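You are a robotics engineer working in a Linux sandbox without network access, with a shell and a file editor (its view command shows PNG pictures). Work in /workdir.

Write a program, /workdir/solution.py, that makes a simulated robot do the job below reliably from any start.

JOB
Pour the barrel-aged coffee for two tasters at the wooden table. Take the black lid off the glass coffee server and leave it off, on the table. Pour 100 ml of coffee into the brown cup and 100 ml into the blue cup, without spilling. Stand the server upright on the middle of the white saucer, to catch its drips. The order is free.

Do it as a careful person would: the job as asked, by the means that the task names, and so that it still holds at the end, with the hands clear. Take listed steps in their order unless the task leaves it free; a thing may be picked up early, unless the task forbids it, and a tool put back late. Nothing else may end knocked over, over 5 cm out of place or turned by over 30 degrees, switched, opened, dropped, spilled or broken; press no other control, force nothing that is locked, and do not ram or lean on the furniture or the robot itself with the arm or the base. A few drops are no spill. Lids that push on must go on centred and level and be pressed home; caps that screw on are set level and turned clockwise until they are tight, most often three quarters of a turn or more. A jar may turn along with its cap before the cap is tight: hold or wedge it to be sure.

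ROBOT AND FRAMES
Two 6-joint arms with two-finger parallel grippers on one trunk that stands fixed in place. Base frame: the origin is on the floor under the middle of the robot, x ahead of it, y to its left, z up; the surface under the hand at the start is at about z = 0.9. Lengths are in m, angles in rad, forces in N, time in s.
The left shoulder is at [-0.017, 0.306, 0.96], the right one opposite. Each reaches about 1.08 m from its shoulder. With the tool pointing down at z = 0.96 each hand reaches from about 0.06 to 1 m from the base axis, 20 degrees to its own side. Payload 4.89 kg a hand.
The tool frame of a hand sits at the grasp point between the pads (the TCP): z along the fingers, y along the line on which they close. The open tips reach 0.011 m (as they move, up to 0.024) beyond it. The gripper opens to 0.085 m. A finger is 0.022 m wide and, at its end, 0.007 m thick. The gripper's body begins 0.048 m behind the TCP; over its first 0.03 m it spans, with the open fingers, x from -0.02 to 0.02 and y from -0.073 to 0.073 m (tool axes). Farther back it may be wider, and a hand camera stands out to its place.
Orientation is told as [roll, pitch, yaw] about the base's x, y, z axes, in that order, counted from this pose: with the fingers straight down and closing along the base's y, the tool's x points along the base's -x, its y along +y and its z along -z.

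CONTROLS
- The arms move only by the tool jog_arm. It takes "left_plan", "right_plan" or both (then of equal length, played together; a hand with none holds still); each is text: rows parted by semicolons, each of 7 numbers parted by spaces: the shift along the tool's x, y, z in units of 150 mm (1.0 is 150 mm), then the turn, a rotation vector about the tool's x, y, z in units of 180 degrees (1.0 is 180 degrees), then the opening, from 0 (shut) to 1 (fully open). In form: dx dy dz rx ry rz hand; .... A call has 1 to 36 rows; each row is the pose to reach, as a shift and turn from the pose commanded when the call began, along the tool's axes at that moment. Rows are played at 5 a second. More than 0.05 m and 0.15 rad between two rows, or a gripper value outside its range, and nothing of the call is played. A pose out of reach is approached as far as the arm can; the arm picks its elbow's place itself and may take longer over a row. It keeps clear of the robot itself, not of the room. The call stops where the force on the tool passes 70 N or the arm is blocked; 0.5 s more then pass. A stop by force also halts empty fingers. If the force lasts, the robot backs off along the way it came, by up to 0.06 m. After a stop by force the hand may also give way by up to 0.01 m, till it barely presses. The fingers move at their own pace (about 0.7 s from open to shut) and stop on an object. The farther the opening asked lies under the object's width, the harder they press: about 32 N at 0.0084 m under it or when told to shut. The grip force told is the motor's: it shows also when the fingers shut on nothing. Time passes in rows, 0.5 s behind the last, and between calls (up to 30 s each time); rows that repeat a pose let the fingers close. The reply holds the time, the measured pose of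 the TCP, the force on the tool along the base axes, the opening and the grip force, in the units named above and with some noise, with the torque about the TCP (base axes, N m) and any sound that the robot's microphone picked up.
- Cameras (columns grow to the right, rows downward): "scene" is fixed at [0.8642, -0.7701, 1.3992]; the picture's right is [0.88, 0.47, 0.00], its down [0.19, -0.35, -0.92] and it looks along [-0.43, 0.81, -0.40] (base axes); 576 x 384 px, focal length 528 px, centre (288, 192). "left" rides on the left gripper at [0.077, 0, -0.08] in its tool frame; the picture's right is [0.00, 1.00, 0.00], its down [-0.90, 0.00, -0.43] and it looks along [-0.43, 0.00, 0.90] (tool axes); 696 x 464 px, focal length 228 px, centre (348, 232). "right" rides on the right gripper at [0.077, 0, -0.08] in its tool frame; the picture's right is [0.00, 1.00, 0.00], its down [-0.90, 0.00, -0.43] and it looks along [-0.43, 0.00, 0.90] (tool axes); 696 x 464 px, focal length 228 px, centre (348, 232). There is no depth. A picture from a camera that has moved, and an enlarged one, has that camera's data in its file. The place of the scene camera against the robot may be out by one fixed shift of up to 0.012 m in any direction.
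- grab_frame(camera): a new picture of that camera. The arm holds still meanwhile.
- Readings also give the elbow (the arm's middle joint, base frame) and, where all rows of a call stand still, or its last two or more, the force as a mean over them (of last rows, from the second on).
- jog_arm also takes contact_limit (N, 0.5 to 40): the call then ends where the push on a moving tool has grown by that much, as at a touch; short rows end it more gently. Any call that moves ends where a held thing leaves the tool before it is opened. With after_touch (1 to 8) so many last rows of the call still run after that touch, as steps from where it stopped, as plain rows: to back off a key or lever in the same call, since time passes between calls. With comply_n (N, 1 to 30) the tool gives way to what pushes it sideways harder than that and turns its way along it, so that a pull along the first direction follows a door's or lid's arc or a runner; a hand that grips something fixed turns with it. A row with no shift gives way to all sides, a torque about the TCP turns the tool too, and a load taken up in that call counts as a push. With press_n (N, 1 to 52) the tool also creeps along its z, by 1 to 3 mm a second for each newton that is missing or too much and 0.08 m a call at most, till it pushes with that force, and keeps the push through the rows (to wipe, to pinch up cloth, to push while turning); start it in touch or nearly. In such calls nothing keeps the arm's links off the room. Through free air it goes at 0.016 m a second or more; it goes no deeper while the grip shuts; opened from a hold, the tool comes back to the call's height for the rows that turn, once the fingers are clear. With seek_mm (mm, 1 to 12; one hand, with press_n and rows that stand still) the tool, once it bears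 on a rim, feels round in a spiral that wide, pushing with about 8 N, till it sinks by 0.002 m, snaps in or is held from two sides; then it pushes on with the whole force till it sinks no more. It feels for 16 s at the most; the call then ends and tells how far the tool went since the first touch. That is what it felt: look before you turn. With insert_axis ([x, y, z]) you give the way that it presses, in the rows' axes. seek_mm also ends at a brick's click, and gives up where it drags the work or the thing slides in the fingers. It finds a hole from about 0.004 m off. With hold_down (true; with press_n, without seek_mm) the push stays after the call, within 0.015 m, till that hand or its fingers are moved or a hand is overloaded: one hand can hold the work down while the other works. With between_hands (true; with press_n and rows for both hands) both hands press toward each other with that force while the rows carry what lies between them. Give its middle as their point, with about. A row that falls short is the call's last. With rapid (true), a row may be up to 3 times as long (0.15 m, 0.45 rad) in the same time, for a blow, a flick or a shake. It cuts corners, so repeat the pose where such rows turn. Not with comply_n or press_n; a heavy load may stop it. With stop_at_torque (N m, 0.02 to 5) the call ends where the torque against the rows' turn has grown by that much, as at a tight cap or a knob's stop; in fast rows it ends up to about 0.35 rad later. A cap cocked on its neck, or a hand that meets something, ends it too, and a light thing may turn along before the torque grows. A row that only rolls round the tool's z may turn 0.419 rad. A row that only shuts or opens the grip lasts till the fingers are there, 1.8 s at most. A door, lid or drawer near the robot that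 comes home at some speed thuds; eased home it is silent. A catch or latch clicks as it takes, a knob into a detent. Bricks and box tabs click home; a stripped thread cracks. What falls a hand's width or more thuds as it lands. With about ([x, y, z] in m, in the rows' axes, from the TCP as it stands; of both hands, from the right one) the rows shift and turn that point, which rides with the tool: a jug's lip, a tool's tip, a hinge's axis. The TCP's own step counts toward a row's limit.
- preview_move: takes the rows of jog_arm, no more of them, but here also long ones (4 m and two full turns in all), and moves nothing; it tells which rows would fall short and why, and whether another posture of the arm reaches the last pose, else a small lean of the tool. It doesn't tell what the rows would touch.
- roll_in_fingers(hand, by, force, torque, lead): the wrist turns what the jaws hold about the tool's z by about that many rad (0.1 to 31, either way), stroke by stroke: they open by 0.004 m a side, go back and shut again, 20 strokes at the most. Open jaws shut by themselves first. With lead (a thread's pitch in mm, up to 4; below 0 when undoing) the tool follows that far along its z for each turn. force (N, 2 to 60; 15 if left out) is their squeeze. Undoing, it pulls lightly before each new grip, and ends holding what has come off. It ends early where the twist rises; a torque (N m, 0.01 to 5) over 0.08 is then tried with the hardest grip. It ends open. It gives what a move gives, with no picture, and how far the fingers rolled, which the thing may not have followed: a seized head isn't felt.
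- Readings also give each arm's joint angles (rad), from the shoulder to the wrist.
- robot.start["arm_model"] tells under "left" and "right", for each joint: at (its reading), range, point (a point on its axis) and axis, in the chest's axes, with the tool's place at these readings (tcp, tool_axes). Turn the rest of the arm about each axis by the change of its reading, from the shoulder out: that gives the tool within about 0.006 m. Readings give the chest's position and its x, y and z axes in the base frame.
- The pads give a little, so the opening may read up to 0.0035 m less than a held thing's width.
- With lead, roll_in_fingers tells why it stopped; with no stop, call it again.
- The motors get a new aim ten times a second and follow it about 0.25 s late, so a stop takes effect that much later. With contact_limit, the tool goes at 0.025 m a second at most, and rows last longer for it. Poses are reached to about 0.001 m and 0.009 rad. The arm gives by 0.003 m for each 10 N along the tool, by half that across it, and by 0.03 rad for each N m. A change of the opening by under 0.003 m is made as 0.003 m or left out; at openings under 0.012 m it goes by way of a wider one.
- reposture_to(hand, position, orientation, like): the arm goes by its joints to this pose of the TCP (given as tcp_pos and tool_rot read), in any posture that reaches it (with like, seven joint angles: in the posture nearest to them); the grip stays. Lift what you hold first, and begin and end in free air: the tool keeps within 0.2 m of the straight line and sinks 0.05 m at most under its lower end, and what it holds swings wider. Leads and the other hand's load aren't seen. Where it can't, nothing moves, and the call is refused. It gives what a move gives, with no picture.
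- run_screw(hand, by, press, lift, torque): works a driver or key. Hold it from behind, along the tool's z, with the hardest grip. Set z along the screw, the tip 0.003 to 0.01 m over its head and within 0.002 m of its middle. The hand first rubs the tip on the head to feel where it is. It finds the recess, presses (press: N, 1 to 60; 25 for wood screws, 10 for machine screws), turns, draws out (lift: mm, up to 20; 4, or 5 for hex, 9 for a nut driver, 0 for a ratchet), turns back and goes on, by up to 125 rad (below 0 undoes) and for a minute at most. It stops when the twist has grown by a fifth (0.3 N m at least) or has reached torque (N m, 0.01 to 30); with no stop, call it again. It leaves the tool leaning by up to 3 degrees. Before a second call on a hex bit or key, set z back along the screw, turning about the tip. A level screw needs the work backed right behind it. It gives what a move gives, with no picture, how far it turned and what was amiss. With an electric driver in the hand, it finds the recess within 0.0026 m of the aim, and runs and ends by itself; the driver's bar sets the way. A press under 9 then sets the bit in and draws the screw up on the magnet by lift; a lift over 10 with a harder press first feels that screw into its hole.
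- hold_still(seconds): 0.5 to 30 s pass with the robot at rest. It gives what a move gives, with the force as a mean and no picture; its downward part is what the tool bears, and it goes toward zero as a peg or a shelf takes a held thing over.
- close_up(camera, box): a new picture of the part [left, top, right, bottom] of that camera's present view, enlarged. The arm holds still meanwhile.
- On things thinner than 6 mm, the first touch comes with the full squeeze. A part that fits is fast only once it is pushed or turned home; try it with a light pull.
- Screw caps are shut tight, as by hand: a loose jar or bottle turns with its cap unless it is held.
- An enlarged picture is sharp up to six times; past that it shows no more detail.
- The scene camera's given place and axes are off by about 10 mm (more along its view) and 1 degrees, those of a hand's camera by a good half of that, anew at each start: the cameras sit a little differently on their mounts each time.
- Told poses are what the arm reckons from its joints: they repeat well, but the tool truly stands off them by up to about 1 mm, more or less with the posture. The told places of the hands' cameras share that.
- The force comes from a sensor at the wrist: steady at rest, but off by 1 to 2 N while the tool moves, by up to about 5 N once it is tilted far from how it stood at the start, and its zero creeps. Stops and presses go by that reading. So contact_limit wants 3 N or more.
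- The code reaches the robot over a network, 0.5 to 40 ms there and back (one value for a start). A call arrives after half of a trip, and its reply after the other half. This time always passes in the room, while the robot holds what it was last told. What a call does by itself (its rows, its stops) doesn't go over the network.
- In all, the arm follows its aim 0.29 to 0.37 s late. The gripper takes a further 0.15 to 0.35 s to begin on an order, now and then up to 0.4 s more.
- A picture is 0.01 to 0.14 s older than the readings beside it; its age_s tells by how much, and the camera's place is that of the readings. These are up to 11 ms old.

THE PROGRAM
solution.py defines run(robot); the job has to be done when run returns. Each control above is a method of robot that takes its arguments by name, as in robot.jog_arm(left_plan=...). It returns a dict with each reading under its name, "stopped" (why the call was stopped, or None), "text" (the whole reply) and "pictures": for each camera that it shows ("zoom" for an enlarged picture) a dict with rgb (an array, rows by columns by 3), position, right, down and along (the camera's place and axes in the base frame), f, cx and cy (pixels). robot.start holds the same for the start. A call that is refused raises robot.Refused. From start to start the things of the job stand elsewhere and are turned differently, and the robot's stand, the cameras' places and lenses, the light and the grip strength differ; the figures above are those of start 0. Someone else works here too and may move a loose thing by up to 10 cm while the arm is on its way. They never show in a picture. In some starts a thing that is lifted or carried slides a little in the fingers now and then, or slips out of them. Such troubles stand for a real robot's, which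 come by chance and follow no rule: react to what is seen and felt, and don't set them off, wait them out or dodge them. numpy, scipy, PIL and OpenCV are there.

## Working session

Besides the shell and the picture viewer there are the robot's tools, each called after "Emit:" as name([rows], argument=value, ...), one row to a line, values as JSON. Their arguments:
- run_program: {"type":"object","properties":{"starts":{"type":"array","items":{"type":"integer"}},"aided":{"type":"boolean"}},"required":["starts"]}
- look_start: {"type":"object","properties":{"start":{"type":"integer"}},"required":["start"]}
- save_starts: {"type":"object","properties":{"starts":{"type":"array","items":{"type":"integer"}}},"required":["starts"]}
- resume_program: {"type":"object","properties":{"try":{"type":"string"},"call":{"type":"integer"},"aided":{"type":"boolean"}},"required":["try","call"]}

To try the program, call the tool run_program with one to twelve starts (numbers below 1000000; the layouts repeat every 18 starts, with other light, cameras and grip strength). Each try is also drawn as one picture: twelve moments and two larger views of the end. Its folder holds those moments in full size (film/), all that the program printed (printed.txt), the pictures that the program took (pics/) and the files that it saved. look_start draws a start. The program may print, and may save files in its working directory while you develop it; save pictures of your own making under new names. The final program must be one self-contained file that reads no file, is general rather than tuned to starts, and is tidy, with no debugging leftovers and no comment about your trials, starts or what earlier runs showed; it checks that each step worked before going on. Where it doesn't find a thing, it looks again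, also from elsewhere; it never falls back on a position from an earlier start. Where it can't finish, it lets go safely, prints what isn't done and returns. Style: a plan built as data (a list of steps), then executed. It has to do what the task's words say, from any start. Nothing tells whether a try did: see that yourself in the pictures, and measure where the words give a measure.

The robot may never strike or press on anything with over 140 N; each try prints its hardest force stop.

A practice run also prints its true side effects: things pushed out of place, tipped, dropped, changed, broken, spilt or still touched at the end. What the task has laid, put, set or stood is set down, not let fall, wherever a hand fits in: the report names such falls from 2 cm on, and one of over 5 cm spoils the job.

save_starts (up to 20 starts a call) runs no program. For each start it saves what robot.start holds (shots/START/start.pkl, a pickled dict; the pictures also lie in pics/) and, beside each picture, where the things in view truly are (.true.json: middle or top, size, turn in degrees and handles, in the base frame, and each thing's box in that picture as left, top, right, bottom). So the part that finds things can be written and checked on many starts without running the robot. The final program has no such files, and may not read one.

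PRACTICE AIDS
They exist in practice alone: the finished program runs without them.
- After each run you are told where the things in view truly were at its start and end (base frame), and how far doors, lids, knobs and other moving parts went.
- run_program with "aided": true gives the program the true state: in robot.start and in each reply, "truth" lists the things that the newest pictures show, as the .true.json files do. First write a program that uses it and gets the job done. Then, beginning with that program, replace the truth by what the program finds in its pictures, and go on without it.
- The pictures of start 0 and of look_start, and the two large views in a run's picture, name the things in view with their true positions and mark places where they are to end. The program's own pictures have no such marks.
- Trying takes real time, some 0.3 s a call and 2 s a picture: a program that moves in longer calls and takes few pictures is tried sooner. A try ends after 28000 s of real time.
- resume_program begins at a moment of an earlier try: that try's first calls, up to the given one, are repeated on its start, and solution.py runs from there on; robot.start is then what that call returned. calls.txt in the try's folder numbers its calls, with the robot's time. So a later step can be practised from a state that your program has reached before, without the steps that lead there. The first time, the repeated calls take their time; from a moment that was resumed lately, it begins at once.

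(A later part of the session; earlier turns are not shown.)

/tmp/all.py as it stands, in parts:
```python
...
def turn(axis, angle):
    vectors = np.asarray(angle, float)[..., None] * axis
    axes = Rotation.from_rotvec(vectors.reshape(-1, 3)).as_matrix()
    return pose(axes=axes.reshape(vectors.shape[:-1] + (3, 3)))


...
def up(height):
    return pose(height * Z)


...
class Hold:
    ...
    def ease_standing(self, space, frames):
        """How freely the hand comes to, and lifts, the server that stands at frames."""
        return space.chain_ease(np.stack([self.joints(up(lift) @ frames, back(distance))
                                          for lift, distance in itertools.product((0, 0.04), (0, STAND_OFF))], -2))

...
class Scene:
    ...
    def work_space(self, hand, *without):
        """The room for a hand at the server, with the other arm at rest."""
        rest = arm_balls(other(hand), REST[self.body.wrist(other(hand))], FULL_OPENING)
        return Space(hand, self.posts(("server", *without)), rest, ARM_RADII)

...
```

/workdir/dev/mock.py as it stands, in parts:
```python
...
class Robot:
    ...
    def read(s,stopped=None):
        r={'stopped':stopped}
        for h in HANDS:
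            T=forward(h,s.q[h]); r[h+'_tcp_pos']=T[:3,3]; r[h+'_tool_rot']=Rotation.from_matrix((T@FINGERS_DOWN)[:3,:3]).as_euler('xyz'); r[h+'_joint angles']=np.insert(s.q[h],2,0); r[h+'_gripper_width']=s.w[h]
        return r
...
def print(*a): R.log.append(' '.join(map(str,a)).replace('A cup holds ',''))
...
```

```bash
cd /workdir && cat src/f_job.py src/g_plan.py; cat build.sh dev/debug.py
```

```text
# ---------------------------------------------------------------- the work

PORTION = 100  # ml
FLOW = rad([50, 68, 80, 90]), [17, 13.5, 11, 7.5]  # at these tilts, the most ml that a degree gives
ON_SAUCER, CENTRED = TABLE_Z + 0.009, 0.009
KNOB_OPENING = 0.064
LOOSE = rad(15)  # a swing of the server in the fingers that calls for a new grip
LID_SEAT, LID_PLATE = 0.106, 0.012  # how high the lid sits on the server, and its plate over its foot
# Poses of the right hand from which the table is looked over: x, y, z, yaw and lean in degrees.
SURVEY = [(0.45, -0.2, 1.33, 0, 0), (0.62, -0.28, 1.26, 90, 0), (0.7, -0.1, 1.25, 160, 0),
          (0.76, -0.12, 1.27, 0, 12), (0.62, 0.02, 1.25, -90, 0)]


def apart(a, b):
    return norm(a[..., :2, 3] - b[..., :2, 3])


def some(items, count):
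    return np.random.default_rng(0).permutation(items)[:count]


class Scene:
    """What is known of the table, and the moves that keep clear of it."""

    def __init__(self, robot):
        self.body = Body(robot)
        self.cups = []
        self.server = self.saucer = self.lid = self.bag = self.bare = None
        self.hold, self.lid_taken = None, False
        self.surveys = 0
        self.poor_eyes = []  # places from which a camera did not get what it was after

    def server_posts(self):
        handle = apply(self.server, HANDLE[[1, 4]])[:, :2]
        return [(*self.server[:2, 3], 0.063, TABLE_Z + 0.055), (*self.server[:2, 3], 0.05, TABLE_Z + 0.128),
                (*handle[0], 0.012, TABLE_Z + 0.117), (*handle[1], 0.006, TABLE_Z + 0.09)]

    def posts(self, without=()):
        """Upright cylinders (x, y, radius, top) round the things; without may name the server and cups."""
        posts = [TABLE_POST, POLE_POST]
        if self.bag is not None:
            posts.append((*self.bag, 0.068, TABLE_Z + 0.188))
        for index, cup in enumerate(self.cups):
            if index not in without:
                posts += [(*cup[:2, 3], 0.05, TABLE_Z + 0.06), (*cup[:2, 3], 0.074, TABLE_Z + 0.05)]
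        for frame, radius in ((self.saucer, SAUCER_RADIUS), (self.lid, 0.04)):
            if frame is not None:
                posts.append((*frame[:2, 3], radius, TABLE_Z + 0.021))
        if self.server is not None and self.hold is None and "server" not in without:
            posts += self.server_posts()
        return np.array(posts)

    def space(self, hand):
        """The room for one arm, with the other where it is."""
        holds = self.hold is not None and self.hold.hand != hand
        balls = covering(other(hand), self.body.joints(other(hand)), self.body.width(other(hand)),
                         self.hold.grip if holds else None)
        return Space(hand, self.posts(), *balls, self.body.opening[hand])

    def work_space(self, hand, *without):
        """The room for a hand at the server, with the other arm at rest."""
        rest = arm_balls(other(hand), REST[self.body.wrist(other(hand))], FULL_OPENING)
        return Space(hand, self.posts(("server", *without)), rest, ARM_RADII)

    def watch_space(self, hold, frames):
        """The room for the free hand while a hold takes the server through frames."""
        q = hold.joints(frames)
        centres, radii = covering(hold.hand, q[np.isfinite(q[:, 0])], 0.03, hold.grip)
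        return Space(other(hold.hand), self.posts(("server",)), centres.reshape(-1, 3),
                     np.tile(radii, len(centres)), FULL_OPENING)

    def stands(self, least_room):
        """Frames for the server on bare spots of the table."""
        spots = GRID[::10, ::10][self.room()[::10, ::10] > least_room]
        return standing(spots[:, :1], spots[:, 1:], AZIMUTHS[::2]).reshape(-1, 4, 4)

    def room(self, without=("server",)):
        """For each cell, how far the bare table reaches round it."""
        bare = self.bare.copy()
        for x, y, radius, _ in self.posts(without)[1:]:
            bare &= norm(GRID - (x, y)) > radius
        return ndimage.distance_transform_edt(bare) * CELL

    def travel(self, hand, goal):
        """Take an empty hand to a set of joints."""
        wrist = 1 if goal[4] > 0 else -1
        if wrist != self.body.wrist(hand):
            self.travel(hand, CROSSING[-wrist])
            self.body.reposture(hand, CROSSING[wrist])
        start = np.clip(self.body.joints(hand), JOINT_LOW + 0.01, JOINT_HIGH - 0.01)
        if np.abs(start - goal).max() > 0.02:
            lowest = min(*forward(hand, np.array([start, goal]))[:, 2, 3], TABLE_Z + 0.25) - 0.02

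            def joints(q):
                return within_range(np.where(forward(hand, q)[..., 2, 3:] > lowest, q, np.nan), wrist)

            way = self.space(hand).route(start, goal, joints, JOINT_SPREAD)
            self.body.follow(hand, forward(hand, way), BRISK)

    def rise(self, hand, most, pace=CALM):
        """Go straight up, as far as the way is clear."""
        tools = up(np.linspace(0, most, 11)[:, None]) @ self.body.tool(hand)
        ease = self.space(hand).ease(inverse(hand, self.body.wrist(hand), tools))
        clear = np.cumprod(ease[1:] > np.clip(ease[0] - 0.003, -0.1, ENOUGH)).sum()
        if clear:
            self.body.line(hand, tools[clear], pace)

    def park(self, hand):
        """Take an empty hand up and out of the way."""
        height = self.body.tool(hand)[2, 3]
        if height < TABLE_Z + 0.2:
            self.rise(hand, TABLE_Z + 0.25 - height, BRISK)
        self.travel(hand, REST[self.body.wrist(hand)])

    def survey(self):
        """Look over the table with both hands, set their cameras right and find the things."""
        body, views = self.body, []
        shift = 0.04 * heading(2.1 * self.surveys) * (self.surveys > 0)
        self.surveys += 1
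        for hand in sorted(HANDS, key=lambda h: -body.tool(h)[2, 3]):
            self.park(hand)
        for hand in HANDS:
            body.opening[hand] = FULL_OPENING
            for x, y, z, yaw, lean in SURVEY:
                tool = (pose((vec(x, y, z) + shift) * MIRROR[hand]) @ turn(Y, -rad(lean))
                        @ turn(Z, rad(yaw) * MIRROR[hand][1]) @ FINGERS_DOWN)
                q = inverse(hand, 1, tool)
                if np.isfinite(q).all():
                    self.travel(hand, q)
                    views.append(body.look(hand))
            body.wood_colour[hand] = np.median([v.wood_colour for v in views if v.camera == hand], 0)
            self.park(hand)
        self.identify(views)

    def identify(self, views):
        if self.server is None:
            calibrate(views, [(kind, standing(*xy)) for kind, count in (("cup", 2), ("saucer", 1))
                              for xy, score in search(views, kind, count, 0.008) if score > 0.4], self.body.mounts)
        saucer = spot(views, "saucer")
        if saucer is None:
            raise Trouble("the saucer is not to be seen")
        server = spot(views, "server", guesses=[] if self.server is None else [self.server, upright(saucer, ON_SAUCER)])
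        if server is None:
            raise Trouble("the server is not to be seen")
        cups = []
        for _ in range(2):
            cups.append(spot(views, "cup", ~np.any([cells_near(f, 0.08) for f in [server, *cups]], 0)))
            if cups[-1] is None:
                raise Trouble("a cup is not to be seen")
        if self.cups and apart(np.array(cups), np.array(self.cups)).sum() \
                > apart(np.array(cups[::-1]), np.array(self.cups)).sum():
            cups.reverse()
        server = fit_standing(views, upright(server, ON_SAUCER if apart(server, saucer) < 0.05 else TABLE_Z))[0]
        self.server, self.cups, self.saucer = server, cups, saucer
        self.lid = spot(views, "lid", ~np.any([cells_near(f, 0.07) for f in [server, *cups]], 0)) \
            if self.lid_taken else None
        self.bag, self.bare = find_bag(views), bare_table(views)
        for x, y, radius, _ in self.server_posts():
            self.bare |= norm(GRID - (x, y)) < radius + 0.014

    def lookouts(self, space, kind, frame, count=None):
        """Joints from which a hand's camera sees a cup or the saucer, the best first, and how much each sees."""
        radius, height = RIMS[kind]
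        q, eyes, cost = (a[:count] for a in viewpoints(space.hand, *(frame[:3, 3] + height * Z)))
        gap = space.gap(q)
        q, eyes, cost, gap = (a[gap > 0.025] for a in (q, eyes, cost, gap))
        tall = [(x, y, z, r) for x, y, r, top in space.posts[2:] for z in np.arange(TABLE_Z + 0.07, top, 0.04)]
        balls = np.vstack([np.column_stack([space.centres, space.radii]), *tall])
        rim = frame[:3, 3] + height * Z + (radius - 0.005) * heading(AZIMUTHS[::3])
        sight = in_sight(eyes, rim, balls[:, :3], balls[:, 3])
        for eye in self.poor_eyes:
            sight[norm(eyes - eye) < 0.13] *= 0.6
        merit = np.minimum(gap, 0.05) + 0.1 * sight - cost - 0.002 * norm(q - self.body.joints(space.hand))
        return q[np.argsort(-merit)], sight[np.argsort(-merit)]

    def watch(self, space, kind, frame):
        """Take an empty hand to where its camera sees a thing, and look."""
        self.body.opening[space.hand] = FULL_OPENING
        for q in self.lookouts(space, kind, frame)[0][:40:8]:
            try:
                self.travel(space.hand, q)
            except NoWay:
                continue
            return self.body.look(space.hand)
        raise Trouble(f"the {space.hand} hand finds no place to look from")

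    def find_again(self, space, kind, frame, allowed=True):
        """Look at a thing, if need be from several sides. Gives its frame and the last view."""
        views = []
        for _ in range(3):
            views.append(self.watch(space, kind, frame))
            found, share = fit_outline(views[-1:], kind, frame)
            if share < 0.45:
                found = spot(views, kind, cells_near(frame, 0.16) & allowed)
            if found is not None:
                return found, views[-1]
            self.poor_eyes.append(views[-1].eye)
        raise Trouble(f"the {kind} is not to be seen")

    def check_server(self, hand):
        """Measure the standing server from where the hand is."""
        frame, share = fit_standing([self.body.look(hand)], self.server)
        if share < 0.25 or apart(frame, self.server) > 0.015 or abs(offset(frame, self.server)[5]) > 0.25:
            raise Trouble("the server is not where it was")
        self.server = frame


class Chart:
    """The stops to which the upright server may be taken, and how risky each is with each hook."""

    def __init__(self, scene, goals):
        self.scene, self.goals = scene, goals
        azimuths, self.lifts = combos(AZIMUTHS, [0, 0.025, 0.045, 0.07])
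        groups = [beside_cup(cup, azimuths, self.lifts) for cup in scene.cups]
        groups += [standing(*scene.saucer[:2, 3], AZIMUTHS, ON_SAUCER), some(scene.stands(0.08), 1500)]
        if apart(scene.server, scene.saucer) > 0.1:
            groups[TABLE] = np.concatenate([groups[TABLE], scene.server[None]])
        self.frames, self.stops = np.concatenate(groups), np.repeat(np.arange(4), [len(g) for g in groups])
        self.risks = np.array([self.risks_with(hold) for hold in HOOKS])

    def risks_with(self, hold):
        """A hold's risks, for each branch of its wrist and each stop."""
        risks, stands = np.full(len(self.frames), np.inf), self.stops >= SAUCER
        risks[stands] = tightness(hold.ease_standing(self.scene.work_space(hold.hand), self.frames[stands]))
        for cup in set(self.goals) - {SAUCER}:
            risks[self.stops == cup] = self.pouring_risks(hold, cup)
        return np.where(hold.branch(hold.joints(self.frames)) == np.arange(3)[:, None], hold.risk + risks, np.inf)

    def pouring_risks(self, hold, cup):
        """The risks of the best few frames beside a cup: of little room, a high lip and a poor view into the cup."""
        scene, frames = self.scene, self.frames[self.stops == cup]
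        q = hold.joints(tilted(frames, POUR_TILTS))
        bare = tightness(scene.work_space(hold.hand, cup).chain_ease(q, hold.grip)) + 6 * self.lifts
        risks, order = np.full(len(frames), np.inf), np.argsort(bare)[:np.isfinite(bare).sum()]
        for branch in range(3):
            for i in order[hold.branch(q[order, 0]) == branch][:4]:
                space = scene.watch_space(hold, tilted(frames[i], rad([0, 70])))
                sight = scene.lookouts(space, "cup", scene.cups[cup], 100)[1].max(initial=0)
                risks[i] = bare[i] + 2 * max(0.8 - sight, 0) + 20 * max(0.4 - sight, 0)
        return risks

    def outlook(self, goals, tried, *held):
        """The totals of outlook: three rows for each hook, which weighs more if tried in vain, then those of held."""
        return outlook(np.vstack([*(self.risks + REGRIP * tried[:, None, None]), *held]), self.stops, goals)


class Job(Scene):
    """The steps of the job."""

    def __init__(self, robot):
        super().__init__(robot)
        self.goals, self.chart, self.tried_hooks = [0, 1, SAUCER], None, np.zeros(len(HOOKS))
        self.hook = self.lean = None  # the hold as it was planned; how the server leans out of the measured one
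        self.dry_tilt, self.bumps = rad(42), 0

    # ------------------------------------------------------------ the lid

    def lid_ways(self, hand, server):
        """Tool poses that take the lid by its knob, and their risks, for the server at each frame."""
        lean, azimuth, roll = combos(rad([0, 8, 16]), AZIMUTHS[::2], (0, np.pi))
        tips = pose(server[..., None, :3, 3] + (LID_SEAT + LID_PLATE + 0.011 * np.sin(lean))[:, None] * Z)
        tools = tips @ turn(Z, azimuth) @ turn(Y, lean) @ FINGERS_DOWN @ turn(Z, roll) @ back(0.0175)
        ease = self.work_space(hand).chain_ease(inverse(hand, 1, np.stack([tools, up(0.05) @ tools], -3)))
        return tools, tightness(ease) + 0.5 * lean

    def lid_risk(self, frames):
        return np.min([self.lid_ways(hand, frames)[1].min(-1) for hand in HANDS], 0)

    def lid_spots(self, hand, tool):
        """Shifts that take the lid from the server to bare spots, the best first."""
        room = self.room(without=())[::3, ::3]
        shifts = vec(*np.moveaxis(GRID[::3, ::3] - self.server[:2, 3], -1, 0), 0)
        near = (room > 0.055) & (norm(shifts) > 0.125) & (norm(shifts) < 0.35)
        shifts, room = shifts[near], room[near]
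        tools = pose(shifts[:, None] * np.linspace(0, 1, 6)[:, None] + 0.03 * Z) @ tool
        ease = np.minimum(self.work_space(hand).chain_ease(inverse(hand, 1, tools)),
                          self.space(hand).ease(inverse(hand, 1, pose(shifts + (0.03 - LID_SEAT) * Z) @ tool)) + 0.015)
        merit = np.minimum(ease, 0.03) + 0.4 * np.minimum(room, 0.1) - 0.1 * norm(shifts)
        return shifts[[i for i in np.argsort(-merit) if ease[i] > ENOUGH]]

    def take_lid_off(self):
        body = self.body
        if self.lid is not None:
            return
        if self.lid_risk(self.server) > 1:
            self.slide_server(self.lid_risk)
< truncated lines 287-451 >
...anding(x, y, azimuth, z)), np.nan)

        for angle in (nearest, nearest - 2 * np.pi * np.sign(nearest)):
            try:
                way = space.route(start, np.array([*frame[:3, 3], start[3] + angle]), joints,
                                  np.array([0.1, 0.1, 0.08, 0.4]), hold.grip)
            except NoWay:
                continue
            self.body.follow(hold.hand, forward(hold.hand, way), CALM)
            return
        raise NoWay("no clear way for the server")

    def hovering(self, frame):
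        """The frame raised as far as the hold reaches with ease."""
        frames = up(np.array([[0.09], [0.065], [0.04]])) @ frame
        ease = self.work_space(self.hold.hand).ease(self.hold.joints(frames))
        return frames[np.argmax(np.minimum(ease, 0.02))]

    def lower(self, frame):
        """Lower the server till it stands at frame, and take the hand away. Where there is room, it is set level."""
        body, hand, grip = self.body, self.hold.hand, self.hold.grip
        tools = between(frame @ np.linalg.inv(self.lean) @ grip, frame @ grip, 4)
        ease = self.work_space(hand).ease(inverse(hand, self.hold.wrist, tools))
        tool = tools[np.argmax(ease.clip(max=ENOUGH))]
        body.line(hand, up(0.018) @ tool)
        body.settle(hand, up(0.018) @ tool)
        for force in (5, 10):
            touched = body.line(hand, up(-0.012) @ tool, SLOW / 2, touch=force)
            if touched and body.tool(hand)[2, 3] < tool[2, 3] + 0.006:
                self.server = frame
                self.let_go(self.hold)
                return
        self.rise(hand, 0.06)
        raise Trouble("the server did not come to stand where it should")

    def set_down(self, frame, *views):
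        self.swing(*views)
        self.lower(frame)
        self.check_server(self.hook.hand)

    def carry_on(self, goals):
        """Carry the server to the best next stop on the way to goals. Gives the stop and its frame."""
        hold, chart, q = self.hold, self.chart, self.body.joints(self.hold.hand)
        totals = chart.outlook(goals, self.tried_hooks, chart.risks_with(hold)[hold.branch(q)])[-1]
        totals += 0.03 * np.nan_to_num(norm(hold.joints(chart.frames) - q))
        order = np.argsort(totals)[:np.isfinite(totals).sum()]
        options = [i for stop in range(4) for i in order[chart.stops[order] == stop][:6]]
        for i in sorted(options, key=totals.item):
            try:
                self.carry(self.hovering(chart.frames[i]) if chart.stops[i] >= SAUCER else chart.frames[i])
            except NoWay:
                continue
            return chart.stops[i], chart.frames[i]
        raise Trouble("there is no clear way for the server")

    def stand_aside(self):
        self.chart = self.chart or Chart(self, self.goals)
        self.set_down(self.carry_on([])[1])

    def bring_server(self):
        """Take the server over a next goal, standing it aside for new grips if need be. Gives goal and frame."""
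        self.chart = self.chart or Chart(self, self.goals)
        for _ in range(4):
            if self.hold is None:
                self.pick_up_server()
            hand = self.hold.hand
            stop, frame = self.carry_on(self.goals)
            if stop != TABLE:
                self.tried_hooks[:] = 0
                return stop, frame
            self.set_down(frame)
            self.park(hand)
        raise Trouble("no grip brings the server to where it has to go")

    # ------------------------------------------------------------ pouring and the saucer

    def pour(self):
        """Pour a portion into one of the cups that wait, while the other hand watches the level."""
        index, frame = self.bring_server()
        body, hand, planned = self.body, self.hold.hand, self.cups[index]
        space = self.watch_space(self.hold, tilted(frame, POUR_TILTS[::2]))
        cup, view = self.find_again(space, "cup", planned, ~cells_near(self.cups[1 - index], 0.06))
        self.cups[index] = cup
        if apart(cup, planned) > 0.012:
            raise Trouble("the cup has been moved")
        frame = pose(cup[:3, 3] - planned[:3, 3]) @ frame
        self.poor_eyes.append(view.eye)
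        if self.swing(view) > LOOSE:
            raise Trouble("the server does not sit well in the hand")
        if self.work_space(hand, index).chain_ease(self.hold.joints(tilted(frame, POUR_TILTS)), self.hold.grip) < 0:
            raise Trouble("there is no room to pour")

        def tools(start, end, count=20):
            return tilted(frame, np.linspace(start, end, count)) @ self.hold.grip

        def measure():
            return coffee_in(body.zoom(view, cup[:3, 3] + 0.05 * Z, 0.06), cup)

        volume, tilt = measure(), self.dry_tilt
        try:
            body.follow(hand, tools(0, tilt), CALM * 0.7)
            volume = measure()
            while volume < PORTION - 2.5:
                if tilt > rad(108):
                    raise Trouble("the server gives no more")
                step = rad(np.clip(0.85 * (PORTION - volume) / np.interp(tilt, *FLOW), 0.3, 3.5))
                path = tools(tilt, tilt + step, 2 + int(step / 0.015))
                tilt += step
                body.jog(hand, offset(path[0], path[1:]), rest=8)
                before, volume = volume, measure()
                if volume > before + 1.5:
                    body.wait(4.5)  # coffee that still moves stands higher on the wall
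                    volume = measure()
                    self.dry_tilt = tilt - rad(3)
        finally:
            body.follow(hand, tools(tilt, 0), CALM)
        self.goals.remove(index)
        self.poor_eyes = []
        print(f"A cup holds {volume:.0f} ml.")

    def stand_on_saucer(self):
        if self.hold is None and apart(self.server, self.saucer) < CENTRED:
            return
        _, frame = self.bring_server()
        hand, planned = self.hold.hand, self.saucer
        drawn_back = frame @ self.hold.grip @ back(STAND_OFF) @ np.linalg.inv(self.hold.grip)
        space = self.watch_space(self.hold, np.array([self.hovering(frame), frame, drawn_back]))
        self.saucer, view = self.find_again(space, "saucer", planned)
        if apart(self.saucer, planned) > 0.012:
            raise Trouble("the saucer has been moved")
        self.set_down(standing(*self.saucer[:2, 3], azimuth_of(frame), ON_SAUCER), view)
        saucer, share = fit_outline([self.body.look(other(hand))], "saucer", self.saucer)
        if share < 0.25 or apart(self.server, saucer) > CENTRED:
            raise Trouble("the server is not seen on the saucer's middle")

    def clear_hands(self):
        if self.hold is not None:
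            self.stand_aside()
        for hand in sorted(HANDS, key=lambda h: -self.body.tool(h)[2, 3]):
            self.park(hand)

    def regroup(self):
        """After trouble: unless the server is safely in a hand, look at everything anew."""
        self.chart = None
        if self.hold is not None and self.body.width(self.hold.hand) < 0.005:
            self.let_go(self.hold)
        if self.hold is not None and self.swing() > LOOSE:
            self.stand_aside()
        if self.hold is None:
            self.survey()
            self.chart = None


# ---------------------------------------------------------------- the plan

PLAN = [
    ("find the server, the cups and the saucer", Job.regroup),
    ("take the lid off and lay it on the table", Job.take_lid_off),
    ("pour 100 ml into one cup", Job.pour),
    ("pour 100 ml into the other cup", Job.pour),
    ("stand the server on the middle of the saucer", Job.stand_on_saucer),
    ("take the hands clear", Job.clear_hands),
]
TRIES, BUMPS = 5, 2


def attempt(job, name, step):
    """Do a step, after trouble again from a fresh look. Tells whether it has worked."""
    for count in range(TRIES):
        try:
            if count and step is not Job.regroup:
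                job.regroup()
            step(job)
            return True
        except Trouble as trouble:
            print(f"Could not {name}: {trouble}.")
            job.bumps += isinstance(trouble, Bump)
            if job.bumps >= BUMPS:
                break
    return False


def run(robot):
    job = Job(robot)
    for number, (name, step) in enumerate(PLAN):
        if not attempt(job, name, step):
            if step is not Job.clear_hands:
                attempt(job, "let go safely", Job.clear_hands)
            print("Not done: " + "; ".join(name for name, _ in PLAN[number:]) + ".")
            return
    print("Done.")
#!/bin/bash
cd /workdir
if [ "$1" = "d" ]; then cat src/*.py dev/debug.py ${2:+dev/$2} > solution.py; else cat src/*.py > solution.py; fi
python3 -c "import ast;ast.parse(open('solution.py').read())" && wc -l solution.py


# ================= DEBUG (dev only) =================
import pickle as _pk, time as _tm
from PIL import Image as _Im
np.set_printoptions(precision=3, suppress=True, linewidth=200)
_LOG = open('log.txt', 'w'); _S = {'n': 0, 'calls': 0, 'truth': None}
def _log(*a): print('[%d %.0fs]' % (_S['calls'], _S.get('t', 0)), *a, file=_LOG, flush=True)
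_call = Body.call
def _call2(self, control, **k):
    _S['calls'] += 1
    if control == 'preview_move':
        r = _call(self, control, **k)
        if 'short' in r['text']: _log('PREVIEW', r['text'][:200], [(h, self.joints(h)) for h in HANDS if h + '_plan' in k])
        return r
    r = _call(self, control, **k); _S['t'] = r.get('time', _S.get('t', 0))
    if r.get('truth') is not None and control in ('grab_frame', 'close_up'): _S['truth'] = r['truth']
    if r.get('stopped'): _log('STOP', r['stopped'][:100], {h: (r.get(h + '_tcp_pos'), r.get(h + '_contact_force'), r.get(h + '_gripper_width')) for h in HANDS if h + '_plan' in k})
    if control == 'jog_arm' and ('short' in r['text'] or 'reach' in r['text']) and not r.get('stopped'): _log('TEXT', r['text'][:330].replace('\n', ' | '), [(h, self.joints(h)) for h in HANDS if h + '_plan' in k])
    if r.get('heard'): _log('HEARD', r['heard'])
    if control in ('grab_frame', 'close_up'):
        _S['pic'] = r['pictures']['zoom' if control == 'close_up' else k['camera']]
    return r
Body.call = _call2
_vi = View.__init__
def _vi2(self, *a, **k): _vi(self, *a, **k); self.no = _S['calls']; self.pic = a[1]; self.truth = _S['truth']
View.__init__ = _vi2
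def _dump(tag, view, **k):
    _pk.dump(dict(camera=view.camera, pic=view.pic, mounts=dict(view.mounts), opening=view.opening, wood=view.wood_colour, truth=view.truth, **k), open('v%03d_%s.pkl' % (view.no, tag), 'wb'))
def _desc(f): return '%.4f %.4f %.4f az %.1f tilt %.1f' % (*f[:3, 3], np.degrees(azimuth_of(f)), np.degrees(np.arccos(min(1, f[2, 2]))))
def _tr(view, kind):
    out = []
    for t in view.truth or []:
        if t['name'].endswith(kind.split()[-1]):
            a = rad(t.get('yaw') or 0); c = np.array(t['centre'][:2]) + {'cup': 0.013, 'saucer': 0, 'lid': 0}.get(kind, 0.0113) * heading(a)[:2]
            out.append('T(%.4f %.4f %.4f az %.0f tilt %s)' % (*c, t.get('foot_top_z', [0])[0], np.degrees(wrap(a + np.pi)), t.get('tilt')))
    return ' '.join(out)
_fo = fit_outline
def fit_outline(views, kind, frame, *a, **k):
    f, share = _fo(views, kind, frame, *a, **k)
    if not _S.get('quiet') and (len(views) == 1 or kind == 'server' and share > 0.3):
        _log('fit', kind, len(views), _desc(f), 'share %.2f' % share, 'moved', offset(frame, f)[:3] * 1000, np.degrees(offset(frame, f)[3:]).round(1), _tr(views[-1], kind))
        if len(views) == 1: _dump(kind.replace(' ', ''), views[0], kind=kind, before=frame, after=f)
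    return f, share
_cal = calibrate
def calibrate(views, things, mounts):
    _S['quiet'] = True; _cal(views, things, mounts); _S['quiet'] = False
    _log('mounts', len(things), {h: m * 1000 for h, m in mounts.items()})
_ci = coffee_in
def coffee_in(view, cup):
    _S['quiet'] = True; _dump('level', view, cup=cup, tilt=_S.get('tilt'))
    try: v = _ci(view, cup)
    finally: _S['quiet'] = False
    j = _S['job']; _log('ml %.1f' % v, 'tilt %.2f' % np.degrees(np.arccos(min(1, j.held_server()[2, 2]))) if j.hold else '', [t.get('tilt') for t in view.truth or [] if t['name'] == 'coffee server'], 'w', j.hold and j.body.width(j.hold.hand), 'off', [((np.array(t['centre']) - apply(j.held_server(), np.array([[0.0113, 0, 0.06]]))[0]) * 1000).round() for t in view.truth or [] if t['name'] == 'coffee server' and j.hold])
    return v
def _wrap(cls, name):
    f = getattr(cls, name)
    def g(self, *a, **k):
        _S['job'] = self; t = _tm.process_time()
        _log('>', name, *[(x.hand, x.wrist, HOOKS_ID.get(id(x))) if isinstance(x, Hold) else _desc(x) if getattr(x, 'shape', 0) == (4, 4) else x for x in a if not callable(x) and not isinstance(x, (list, View, Space)) and getattr(x, 'shape', (4, 4)) == (4, 4)])
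        if name == 'identify':
            _pk.dump([(v.camera, v.pic, v.truth, v.opening) for v in a[0]], open('survey%d.pkl' % self.surveys, 'wb'))
        try: return f(self, *a, **k)
        except Trouble as e: _log('! %s: %s' % (name, e)); raise
    setattr(cls, name, g)
def _hid(h):
    z = (np.linalg.inv(HOOKED @ turn(Y, -rad(10))) @ h.grip)[:3, 2]
    return '%+d/p%.0f/s%.0f' % (np.sign(z[1]), abs(np.degrees(np.arcsin(z[2]))), abs(np.degrees(np.arctan(z[0] / z[1]))))
HOOKS_ID = {id(h): _hid(h) for h in HOOKS}
def _outer(name, tag):
    f = globals()[name]
    def g(views, frame):
        _S['quiet'] = True; r, share = f(views, frame); _S['quiet'] = False
        v = views[-1] if isinstance(views, list) else views; n = len(views) if isinstance(views, list) else 1
        if n == 1 or share > 0.3: _log(tag, v.camera, n, _desc(r), 'share %.2f' % share, 'moved', (offset(frame, r)[:3] * 1000).round(1), np.degrees(offset(frame, r)[3:]).round(1), _tr(v, 'server'))
        if n == 1: _dump('server', v, kind='server', before=frame, after=r)
        return r, share
    globals()[name] = g
_outer('fit_held', 'held'); _outer('fit_standing', 'stands')
for _n in 'identify watch'.split(): _wrap(Scene, _n)
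for _n in 'grasp_lid lay_lid_down reach_handle let_go pick_up_server slide_server carry lower'.split(): _wrap(Job, _n)
_grip = Body.grip
def _grip2(self, hand, opening):
    w = _grip(self, hand, opening); _log('grip', hand, opening, '->', w, self.readings[hand + '_tcp_pos'], self.readings[hand + '_contact_force']); return w
Body.grip = _grip2
_search = search
def search(views, kind, *a, **k):
    r = _search(views, kind, *a, **k); len(views) > 5 or _log('search', kind, [(xy.round(3).tolist(), round(float(s), 2)) for xy, s in r])
    if len(views) == 1: _dump('search' + kind, views[0], kind=kind)
    return r
_sw = Job.swing
def _sw2(self, *v):
    r = _sw(self, *v); _log('swing %.1f' % np.degrees(r), 'lean', np.degrees(offset(np.eye(4), self.lean)[3:5]).round(1), 'total', (offset(HOOKED, np.linalg.inv(self.hook.grip @ np.linalg.inv(self.hold.grip)) @ HOOKED) * ([-1000] * 3 + [-57.3] * 3)).round(1)); return r
Job.swing = _sw2
```

```bash
cd /workdir && sed -n 280,456p src/f_job.py; cat dev/y34.py; cat dev/S.sh dev/L.sh
```

```text
    def take_lid_off(self):
        body = self.body
        if self.lid is not None:
            return
        if self.lid_risk(self.server) > 1:
            self.slide_server(self.lid_risk)
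        options = [(risk + 0.025 * norm(inverse(hand, 1, tool) - REST[1]), hand, tool) for hand in HANDS
                   for tool, risk in zip(*self.lid_ways(hand, self.server)) if np.isfinite(risk)]
        for _, hand, tool in sorted(options, key=lambda option: option[0])[:12]:
            for shift in self.lid_spots(hand, tool)[:1]:
                self.grasp_lid(hand, tool)
                self.lay_lid_down(hand, shift)
                return
        raise Trouble("there is no way to take the lid off")

    def grasp_lid(self, hand, tool):
        body, seat = self.body, up(LID_SEAT) @ self.server
        body.opening[hand] = KNOB_OPENING
        self.travel(hand, inverse(hand, 1, up(0.05) @ tool))
        lid, share = fit_outline([body.look(hand)], "lid", seat)
        if share < 0.35 or apart(lid, seat) > 0.015:
            raise Trouble("the lid is not where it was")
        tool = pose(lid[:3, 3] - seat[:3, 3]) @ tool
        body.line(hand, up(0.012) @ tool)
        body.settle(hand, up(0.012) @ tool)
        touched = body.line(hand, up(-0.008) @ tool, SLOW, touch=4)
        if not touched or abs(body.tool(hand)[2, 3] - tool[2, 3]) > 0.008:
            raise Trouble("the lid was not felt on the server")
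        body.shift(hand, 0.004 * Z)
        if not 0.04 < body.grip(hand, 0) < 0.05:
            body.grip(hand, KNOB_OPENING)
            raise Trouble("the knob is not between the fingers")
        self.lid_taken = True

    def lay_lid_down(self, hand, shift):
        body, taken = self.body, self.body.tool(hand)
        laid = pose(shift - LID_SEAT * Z) @ taken
        body.follow(hand, np.array([up(0.03) @ taken, up(0.03) @ pose(shift) @ taken, up(0.02) @ laid]), CALM)
        body.line(hand, up(-0.02) @ laid, SLOW, touch=4)
        body.grip(hand, KNOB_OPENING)
        self.rise(hand, 0.12)
        self.lid = spot([body.look(hand)], "lid", cells_near(pose(shift) @ self.server, 0.03))
        if self.lid is None:
            raise Trouble("the lid is not seen on the table")

    # ------------------------------------------------------------ holding the server

    def reach_handle(self, hold):
        """Bring the fingers round the handle and shut them."""
        body, hand = self.body, hold.hand
        self.park(other(hand))
        body.opening[hand] = FULL_OPENING
        above = hold.joints(up(np.array([[0.1], [0.06], [0.03], [0.0]])) @ self.server, back(STAND_OFF))
        self.travel(hand, above[np.argmax(self.space(hand).ease(above).clip(max=0.02))])
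        self.check_server(hand)
        body.line(hand, self.server @ hold.grip @ back(STAND_OFF))
        self.check_server(hand)
        tool = self.server @ hold.grip
        body.settle(hand, tool @ back(STAND_OFF))
        try:
            for opening, distance in hold.stages:
                body.grip(hand, opening)
                aim = tool @ back(distance)
                if body.line(hand, aim, SLOW, touch=6) and norm(offset(body.tool(hand), aim)[:3]) > 0.005:
                    raise Trouble("a finger met the handle")
                if not 0.007 < body.grip(hand, 0) < 0.0145:
                    raise Trouble("the handle is not between the fingers")
        except Trouble:
            self.let_go(hold)
            raise

    def let_go(self, hold):
        body, tool = self.body, self.body.tool(hold.hand)
        self.hold = None
        for (opening, _), (_, distance) in reversed(list(zip(hold.stages, ((0, STAND_OFF), *hold.stages)))):
            body.grip(hold.hand, opening)
            body.line(hold.hand, tool @ back(distance), SLOW * 2)
        body.grip(hold.hand, FULL_OPENING)

    def held_server(self):
        return self.body.tool(self.hold.hand) @ np.linalg.inv(self.hold.grip)

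    def swing(self, *views):
        """Measure how the server sits in the hand, by its own camera or in further views.

        Gives the angle by which it has swung out of the hook's pose; infinity if it is not seen."""
        expected = self.held_server()
        for view in (self.body.look(self.hold.hand), *views):
            frame, share = fit_held(view, expected)
            moved = np.linalg.inv(expected) @ frame
            angle = norm(offset(self.hook.grip, np.linalg.inv(moved) @ self.hold.grip)[3:])
            if share > (0.17 if view.camera == self.hold.hand else 0.3) + 0.6 * angle:
                righted = upright(moved @ HOOKED, (moved @ HOOKED)[2, 3]) @ np.linalg.inv(HOOKED)
                self.hold = replace(self.hold, grip=np.linalg.inv(righted) @ self.hold.grip)
                self.lean = np.linalg.inv(righted) @ moved
                return angle
        return np.inf

    def pick_up_server(self):
        """Hook the handle in the way that makes the rest of the job safest."""
        ahead = self.chart.outlook(self.goals, self.tried_hooks).min(1).reshape(-1, 3)
        if ahead.min() >= HOPELESS:
            raise Trouble("no hand reaches to where the server has to go")

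        def risks_at(frames):
            return np.array([tightness(hold.ease_standing(self.work_space(hold.hand), frames)) + hold.risk
                             + risks[hold.branch(hold.joints(frames))] for hold, risks in zip(HOOKS, ahead)])

        if risks_at(self.server[None]).min() > ahead.min() + 1.5:
            self.slide_server(lambda frames: risks_at(frames).min(0))
        risks = risks_at(self.server[None])[:, 0]
        if risks.min() >= HOPELESS:
            raise Trouble("no hand gets at the handle")
        self.tried_hooks[np.argmin(risks)] += 1
        self.hook, self.lean = HOOKS[np.argmin(risks)], np.eye(4)
        self.reach_handle(self.hook)
        self.hold = self.hook
        self.body.shift(self.hook.hand, 0.025 * Z, SLOW / 2)
        self.body.wait(1.5)
        if self.swing() > rad(9):
            self.tried_hooks[np.argmin(risks)] += 3
            self.hold, self.lean = self.hook, np.eye(4)
            self.lower(self.server)
            raise Trouble("the server swings in the fingers")
        self.rise(self.hook.hand, 0.07)

    def slide_server(self, risk_at):
        """Slide and turn the standing server by its handle to where risk_at is least, if that is worth it."""
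        start = np.array([*self.server[:2, 3], azimuth_of(self.server)])
        ends = self.stands(0.075)
        ends = ends[apart(ends, self.server) < 0.25]
        moves = np.column_stack([ends[:, :2, 3] - start[:2], wrap(np.arctan2(ends[:, 1, 0], ends[:, 0, 0]) - start[2])])
        paths = start + moves[:, None] * np.linspace(0, 1, 12)[:, None]
        room = ndimage.map_coordinates(self.room(), np.moveaxis((paths[..., :2] - GRID[0, 0]) / CELL, -1, 0), order=1)
        paths = standing(*np.moveaxis(paths[room.min(1) > np.minimum(room[:, 0] - 0.002, 0.07)], -1, 0))
        risks = []
        for hold in PINCHES:
            coming, going = (hold.joints(paths[:, [end]], back(STAND_OFF)) for end in (0, -1))
            chains = np.concatenate([coming, hold.joints(paths), going], 1)
            risks.append(hold.risk + tightness(self.work_space(hold.hand).chain_ease(chains)))
        usable = some(np.flatnonzero(np.isfinite(risks).any(0)), 400)
        if not len(usable):
            return
        effort = row_count(offset(self.server, paths[usable, -1]), np.array([0.1, 1.0]))
        totals = risk_at(paths[usable, -1]).clip(max=HOPELESS) + np.min(risks, 0)[usable] + 0.06 * effort
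        if totals.min() + REGRIP > risk_at(self.server[None]):
            return
        best = usable[np.argmin(totals)]
        hold = PINCHES[np.argmin(risks, 0)[best]]
        self.reach_handle(hold)
        try:
            self.body.follow(hold.hand, up(0.001) @ paths[best, 1:] @ hold.grip, SLOW * 2)
        finally:
            self.server = upright(self.body.tool(hold.hand) @ np.linalg.inv(hold.grip), TABLE_Z)
            self.let_go(hold)
        self.check_server(hold.hand)
        self.park(hold.hand)

    def carry(self, frame):
        """Carry the server, upright, to a frame."""
        hold, now = self.hold, self.held_server()
        self.park(other(hold.hand))
        space, shifts = self.space(hold.hand), vec(*combos(*[(-0.015, 0, 0.015)] * 3))
        ease = space.ease(hold.joints(pose(shifts) @ upright(now, now[2, 3])), hold.grip)
        start = np.array([*now[:3, 3] + shifts[np.argmax(ease.clip(max=ENOUGH) - 0.2 * norm(shifts))], azimuth_of(now)])
        nearest = wrap(azimuth_of(frame) - start[3])
        lowest = min(start[2], frame[2, 3]) - 0.001

        def joints(p):
            x, y, z, azimuth = np.moveaxis(p, -1, 0)
            return np.where(p[..., 2:3] > lowest, hold.joints(standing(x, y, azimuth, z)), np.nan)

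        for angle in (nearest, nearest - 2 * np.pi * np.sign(nearest)):
            try:
                way = space.route(start, np.array([*frame[:3, 3], start[3] + angle]), joints,
                                  np.array([0.1, 0.1, 0.08, 0.4]), hold.grip)

TW = (-7, 0, -7, 0); PITCH = 16
def run(robot):
    j = Job(robot); b = j.body; j.regroup(); j.take_lid_off()
    for hand in HANDS: j.park(hand)
    for twist in TW:
        opts = [(w, hook(*w, rad(PITCH), 0)) for w in itertools.product(HANDS, (1, -1), (1, -1))]
        fr = np.array([j.server, up(0.08) @ j.server @ turn(Z, 0.25), up(0.08) @ j.server @ turn(Z, -0.25)])
        w, h = max(opts, key=lambda o: o[1].ease_standing(j.work_space(o[1].hand), fr).min())
        if h.ease_standing(j.work_space(h.hand), fr).min() < 0.003: print('no hook'); return
        j.hook, j.lean = h, np.eye(4); j.reach_handle(h); A = HOOKED @ turn(Y, -rad(10))
        t = replace(h, grip=A @ turn(Z, w[2] * rad(twist)) @ np.linalg.inv(A) @ h.grip)
        if twist: b.line(h.hand, j.server @ t.grip, SLOW / 2)
        j.hook = j.hold = t; out = []
        def m():
            j.swing(); y = -offset(HOOKED, np.linalg.inv(j.hook.grip @ np.linalg.inv(j.hold.grip)) @ HOOKED)[5]
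            out.append('%.0f/%.0f/T%s' % (-w[2] * np.degrees(offset(np.eye(4), j.lean)[3]), twist - w[2] * np.degrees(y), [x.get('tilt') for x in _S['truth'] if x['name'] == 'coffee server'][0]))
        m(); b.shift(h.hand, 0.025 * Z, SLOW); m()
        for k in range(7):
            b.follow(h.hand, np.array([fr[1], up(-0.03) @ fr[2], up(0.08) @ fr[0]]) @ t.grip, CALM)
            if k % 2: b.follow(h.hand, np.array([up(0.08) @ fr[0] @ HOOKED @ turn(Y, -rad(a)) @ np.linalg.inv(HOOKED) for a in (20, 40, 20, 0)]) @ t.grip, CALM)
            m()
            if np.degrees(norm(offset(np.eye(4), j.lean)[3:])) > 18: break
        print(w, twist, *out, flush=True)
        b.line(h.hand, up(0.04) @ j.server @ j.hold.grip); j.lower(j.server)
        j.server = fit_standing([b.look(h.hand)], j.server)[0]; j.park(h.hand)
#!/bin/bash
# S.sh run: per start: holds, swings, troubles
cd /workdir
for d in runs/$1_start*; do echo "${d##*start}: $(grep -E '\] (swing|> reach_handle|!|held|HEARD)' $d/log.txt | sed -E "s/^\[[0-9]+ [0-9]+s\] //; s/> reach_handle \('(.)[a-z]*', (-?1), '?([^')]*)'?\)/<\1\2 \3>/; s/held (.)[a-z]* 1 .* share ([0-9.]*) .*tilt ([0-9]*)\).*/\1\2 T\3/; s/held (.)[a-z]* 1 .* share ([0-9.]*) .*/\1\2/; s/swing ([0-9.inf]*) .*/s\1;/" | tr '\n' ' ' | cut -c1-${W:-400})"; done
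#!/bin/bash
# L.sh run start [regex]: compact log
grep -E "${3:-.}" /workdir/runs/$1_start$2/log.txt | sed -e 's/stopped in row \([0-9]*\) ([a-z]* hand): the force on the tool changed by as much as was asked[^{]*/touch \1 /' -e 's/ 0\.9000//g' -e 's/ tilt 0\.0//' -e 's/  */ /g' | cut -c1-${W:-200}
```

View /workdir/start0/pics/000_scene.png

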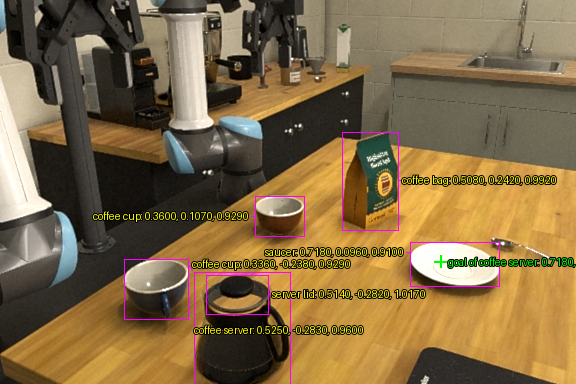

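```bash
cd /workdir && python3 - <<'E'
s=open('dev/y34.py').read()
s=s.replace("fr = np.array([j.server, up(0.08) @ j.server @ turn(Z, 0.25), up(0.08) @ j.server @ turn(Z, -0.25)])",
"fr = np.array([j.server, up(0.05) @ j.server @ turn(Z, 0.06), up(0.05) @ j.server @ turn(Z, -0.06)])")
s=s.replace("< 0.003: print('no hook'); return","< 0.001: print('no hook', [round(float(o[1].ease_standing(j.work_space(o[1].hand), fr[:1]).min()),3) for o in opts]); return")
s=s.replace("np.array([fr[1], up(-0.03) @ fr[2], up(0.08) @ fr[0]])","np.array([fr[1], up(0.04) @ fr[2], up(-0.02) @ fr[1], up(0.04) @ fr[2], up(0.08) @ fr[0]])")
open('dev/y34.py','w').write(s)
E
./build.sh d y34.py; dev/S.sh 037 | cut -c1-330
```

```text
1655 solution.py
37: HEARD pop <r-1 +1/p8/s0> r0.54 T0 s4.8; r0.51 T3 s4.8; <l1 -1/p16/s12> l0.49 T0 s0.6; l0.61 T3 s3.1; l0.60 T6 s5.9; l0.56 T13 s17.1; 
39: HEARD pop <r1 +1/p16/s12> r0.68 T1 s2.0; r0.40 T0 s1.9; r0.63 T0 s1.1; <r-1 -1/p16/s0> r0.60 T1 s1.8; r0.61 T1 s3.6; r0.54 T1 s3.8; 
43: HEARD pop <l-1 -1/p16/s0> l0.55 T0 s1.5; l0.53 T1 s2.1; l0.56 T1 s2.1; <r1 +1/p16/s12> r0.60 T0 s1.0; r0.64 T1 s1.8; r0.55 T1 s5.8; 
46: HEARD pop <r1 -1/p23/s0> r0.44 T1 s0.4; r0.41 T0 s1.3; r0.55 T0 s2.0; r0.56 T0 s2.2; 
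47: HEARD pop <l1 None> <r-1 +1/p8/s0> r0.44 T0 s1.0; r0.43 T1 s1.9; ! carry: no clear way for the server ! carry: no clear way for the server r0.40 T0 s1.1; <l1 -1/p16/s12> l0.53 T0 s1.3; l0.31 T0 s3.5; l0.51 T1 s1.6; 
49: HEARD pop <l1 -1/p23/s12> l0.64 T2 s2.1; l0.49 T2 s3.3; <r-1 +1/p16/s0> r0.52 T1 s4.1; r0.47 T2 s5.3; r0.62 T4 s11.6; r0.70 T6 s15.1; <l-1 +1/p16/s0> l0.55 T0 s4.3; l0.64 T8 s14.4; <l-1 +1/p0/s12> l0.69 T0 s1.6; l0.55 T5 s6.8; 
50: HEARD pop <l-1 +1/p23/s0> l0.60 T1 s0.9; l0.65 T2 s4.4; <r-1 +1/p8/s0> r0.65 T0 s1.7; r0.71 T1 s2.1; r0.69 T1 s2.1; r0.71 T1 s2.8; 
51: HEARD pop <l-1 +1/p16/s0> l0.48 T1 s0.5; l0.50 T1 s0.9; l0.39 T1 s1.2; l0.55 T7 s7.3; 
53: HEARD pop <r1 +1/p23/s12> r0.60 T4 s5.5; r0.56 T4 s4.3; r0.40 T4 s3.8; r0.58 T4 s4.1; 
54: HEARD pop <l-1 -1/p16/s0> l0.45 T1 s5.9; l0.43 T2 s2.0; l0.54 T9 s13.1; <r-1 -1/p16/s0> r0.51 T1 s4.5; r0.58 T4 s10.2; r0.62 T6 s9.4; 
56: HEARD pop <r1 -1/p16/s0> r0.45 T1 s3.0; r0.24 T1 s4.5; r0.47 T1 s1.5; <l-1 +1/p8/s0> l0.42 T0 s1.0; l0.49 T3 s6.7; l0.50 T3 s4.1; 
58: HEARD pop <r-1 +1/p16/s0> r0.46 T1 s1.2; r0.41 T0 s1.3; r0.60 T7 s9.9; r0.63 T6 s10.0; 
```

Emit:
run_program(starts=[54,58,51,37], aided=true)

```text
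start 54: the program ran to its end; ended at 89 s after 60 calls; force stops 0; side effects: none; picture: runs/039_start54/film.png
truly, at the start (base frame, m): coffee server middle [0.525, -0.284, 0.96], turned 171.0 degrees; coffee cup middle [0.335, -0.238, 0.929], turned 143.0 degrees; coffee cup middle [0.36, 0.107, 0.929], turned -69.0 degrees; saucer middle [0.718, 0.096, 0.91], turned -116.0 degrees; server lid middle [0.514, -0.282, 1.017], turned 171.0 degrees; coffee bag middle [0.508, 0.242, 0.992], turned 71.0 degrees
truly, at the end (base frame, m): coffee server middle [0.525, -0.283, 0.96], turned 171.0 degrees; coffee cup middle [0.335, -0.238, 0.929], turned 143.0 degrees; coffee cup middle [0.36, 0.107, 0.929], turned -69.0 degrees; saucer middle [0.718, 0.096, 0.91], turned -116.0 degrees; coffee bag middle [0.508, 0.242, 0.992], turned 71.0 degrees
truly, parts that move: kitchen scale tare button slides from 0 (shut) to 2 (open) mm: -0 at the start, -0 to -0 on the way, -0 at the end
no hook [-1.0, -0.019, -1.0, 0.016, -1.0, -1.0, -1.0, -1.0]

start 58: the program ran to its end; ended at 458 s after 323 calls; force stops 0; side effects: none; picture: runs/039_start58/film.png
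truly, at the start (base frame, m): coffee server middle [0.53, -0.143, 0.96], turned 85.0 degrees; coffee cup middle [0.397, -0.08, 0.929], turned -88.0 degrees; coffee cup middle [0.431, 0.251, 0.929], turned -178.0 degrees; saucer middle [0.829, 0.116, 0.91], turned -83.0 degrees; coffee bag middle [0.592, 0.381, 0.992], turned 71.0 degrees; server lid middle [0.531, -0.132, 1.017], turned 85.0 degrees; teaspoon middle [0.83, 0.28, 0.907], turned 174.0 degrees
truly, at the end (base frame, m): coffee server middle [0.537, -0.149, 0.96], turned 92.0 degrees; coffee cup middle [0.397, -0.08, 0.929], turned -88.0 degrees; coffee cup middle [0.431, 0.251, 0.929], turned -178.0 degrees; saucer middle [0.829, 0.116, 0.91], turned -83.0 degrees; coffee bag middle [0.592, 0.381, 0.992], turned 71.0 degrees
truly, parts that move: kitchen scale tare button slides from 0 (shut) to 2 (open) mm: -0 at the start, -0 to -0 on the way, -0 at the end
solution.py:1565: RuntimeWarning: invalid value encountered in arccos
  def _desc(f): return '%.4f %.4f %.4f az %.1f tilt %.1f' % (*f[:3, 3], np.degrees(azimuth_of(f)), np.degrees(np.arccos(min(1, f[2, 2]))))
('right', -1, 1) -7 0/-3/T0 1/-3/T0 5/1/T0 -0/-4/T0 5/-0/T0 -0/-4/T0 3/-2/T0 -0/-5/T0 5/-1/T0
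('right', -1, 1) 0 -0/-1/T0 0/-0/T0 -0/-0/T1 -0/-2/T0 0/-1/T1 3/2/T3 3/4/T2 8/8/T2 3/4/T2
('right', -1, 1) -7 1/-3/T0 1/-4/T0 0/-4/T1 2/-4/T3 2/-4/T3 -1/-4/T1 -1/-3/T1 -3/-3/T3 -2/-3/T3
('right', -1, 1) 0 0/-2/T0 3/0/T0 -0/-3/T0 1/1/T1 2/1/T2 2/1/T1 2/1/T1 2/-1/T1 5/2/T1

start 51: the program ran to its end; ended at 471 s after 319 calls; force stops 0; side effects: none; picture: runs/039_start51/film.png
truly, at the start (base frame, m): coffee server middle [0.427, -0.206, 0.96], turned 19.0 degrees; coffee cup middle [0.447, -0.023, 0.929], turned 47.0 degrees; coffee cup middle [0.37, 0.139, 0.929], turned -177.0 degrees; saucer middle [0.773, 0.0, 0.91], turned 33.0 degrees; server lid middle [0.437, -0.203, 1.017], turned 19.0 degrees; coffee bag middle [0.508, 0.196, 0.992], turned 71.0 degrees
truly, at the end (base frame, m): coffee server middle [0.43, -0.212, 0.96], turned 18.0 degrees; coffee cup middle [0.447, -0.023, 0.929], turned 47.0 degrees; coffee cup middle [0.37, 0.139, 0.929], turned -177.0 degrees; saucer middle [0.773, 0.0, 0.91], turned 33.0 degrees; server lid middle [0.436, -0.362, 0.911], turned 19.0 degrees
truly, parts that move: kitchen scale tare button slides from 0 (shut) to 2 (open) mm: -0 at the start, -0 to -0 on the way, -0 at the end
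('left', -1, 1) -7 -1/-4/T0 -1/-4/T1 -1/-4/T1 1/-3/T1 1/-3/T1 1/-3/T1 1/-3/T1 1/-3/T1 1/-3/T1
('left', -1, 1) 0 0/-0/T0 0/-0/T1 1/1/T1 3/2/T2 2/2/T2 3/2/T2 2/2/T2 3/3/T2 3/2/T2
('left', -1, 1) -7 -1/-4/T0 -1/-3/T0 -1/-4/T0 -0/-4/T1 -1/-3/T1 -1/-3/T1 -1/-3/T1 -1/-3/T1 -1/-3/T0
('left', -1, 1) 0 -0/-0/T0 0/-1/T1 2/1/T1 2/1/T1 1/1/T1 2/2/T2 6/6/T4 7/7/T4 4/4/T4

start 37: the program ran to its end; ended at 482 s after 327 calls; force stops 0; side effects: none; picture: runs/039_start37/film.png
truly, at the start (base frame, m): coffee server middle [0.764, 0.206, 0.96], turned 105.0 degrees; coffee cup middle [0.981, 0.033, 0.929], turned 128.0 degrees; coffee cup middle [0.695, -0.121, 0.929], turned -81.0 degrees; saucer middle [0.366, -0.048, 0.91], turned 10.0 degrees; teaspoon middle [0.57, -0.23, 0.907], turned -6.0 degrees; kitchen scale tare button middle [0.474, 0.175, 0.919], slid to -0.0 (shut 0.0, open 0.002); kitchen scale middle [0.56, 0.23, 0.909], turned -90.0 degrees
truly, at the end (base frame, m): coffee server middle [0.77, 0.203, 0.96], turned 117.0 degrees; coffee cup middle [0.981, 0.033, 0.929], turned 128.0 degrees; coffee cup middle [0.695, -0.121, 0.929], turned -81.0 degrees; saucer middle [0.366, -0.048, 0.91], turned 10.0 degrees; kitchen scale tare button middle [0.474, 0.175, 0.919], slid to -0.0 (shut 0.0, open 0.002); kitchen scale middle [0.56, 0.23, 0.909], turned -90.0 degrees
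truly, parts that move: kitchen scale tare button slides from 0 (shut) to 2 (open) mm: -0 at the start, -0 to -0 on the way, -0 at the end
('right', -1, 1) -7 0/-2/T0 -1/-3/T0 -0/-2/T1 -0/-3/T1 -1/-3/T0 -0/-3/T1 -0/-3/T0 -3/0/T4 -1/2/T4
('right', -1, 1) 0 0/-1/T0 1/-0/T1 3/1/T1 1/-1/T1 5/3/T1 2/1/T3 2/1/T2 3/1/T3 3/1/T3
('right', -1, 1) -7 -1/-3/T0 1/-2/T1 2/-1/T1 1/-4/T1 1/-4/T1 2/-3/T1 -0/-5/T1 0/-5/T1 5/0/T1
('right', -1, 1) 0 0/-1/T0 0/-1/T0 1/-3/T1 3/-1/T1 2/-2/T2 3/1/T3 3/1/T2 3/1/T3 3/2/T3
```

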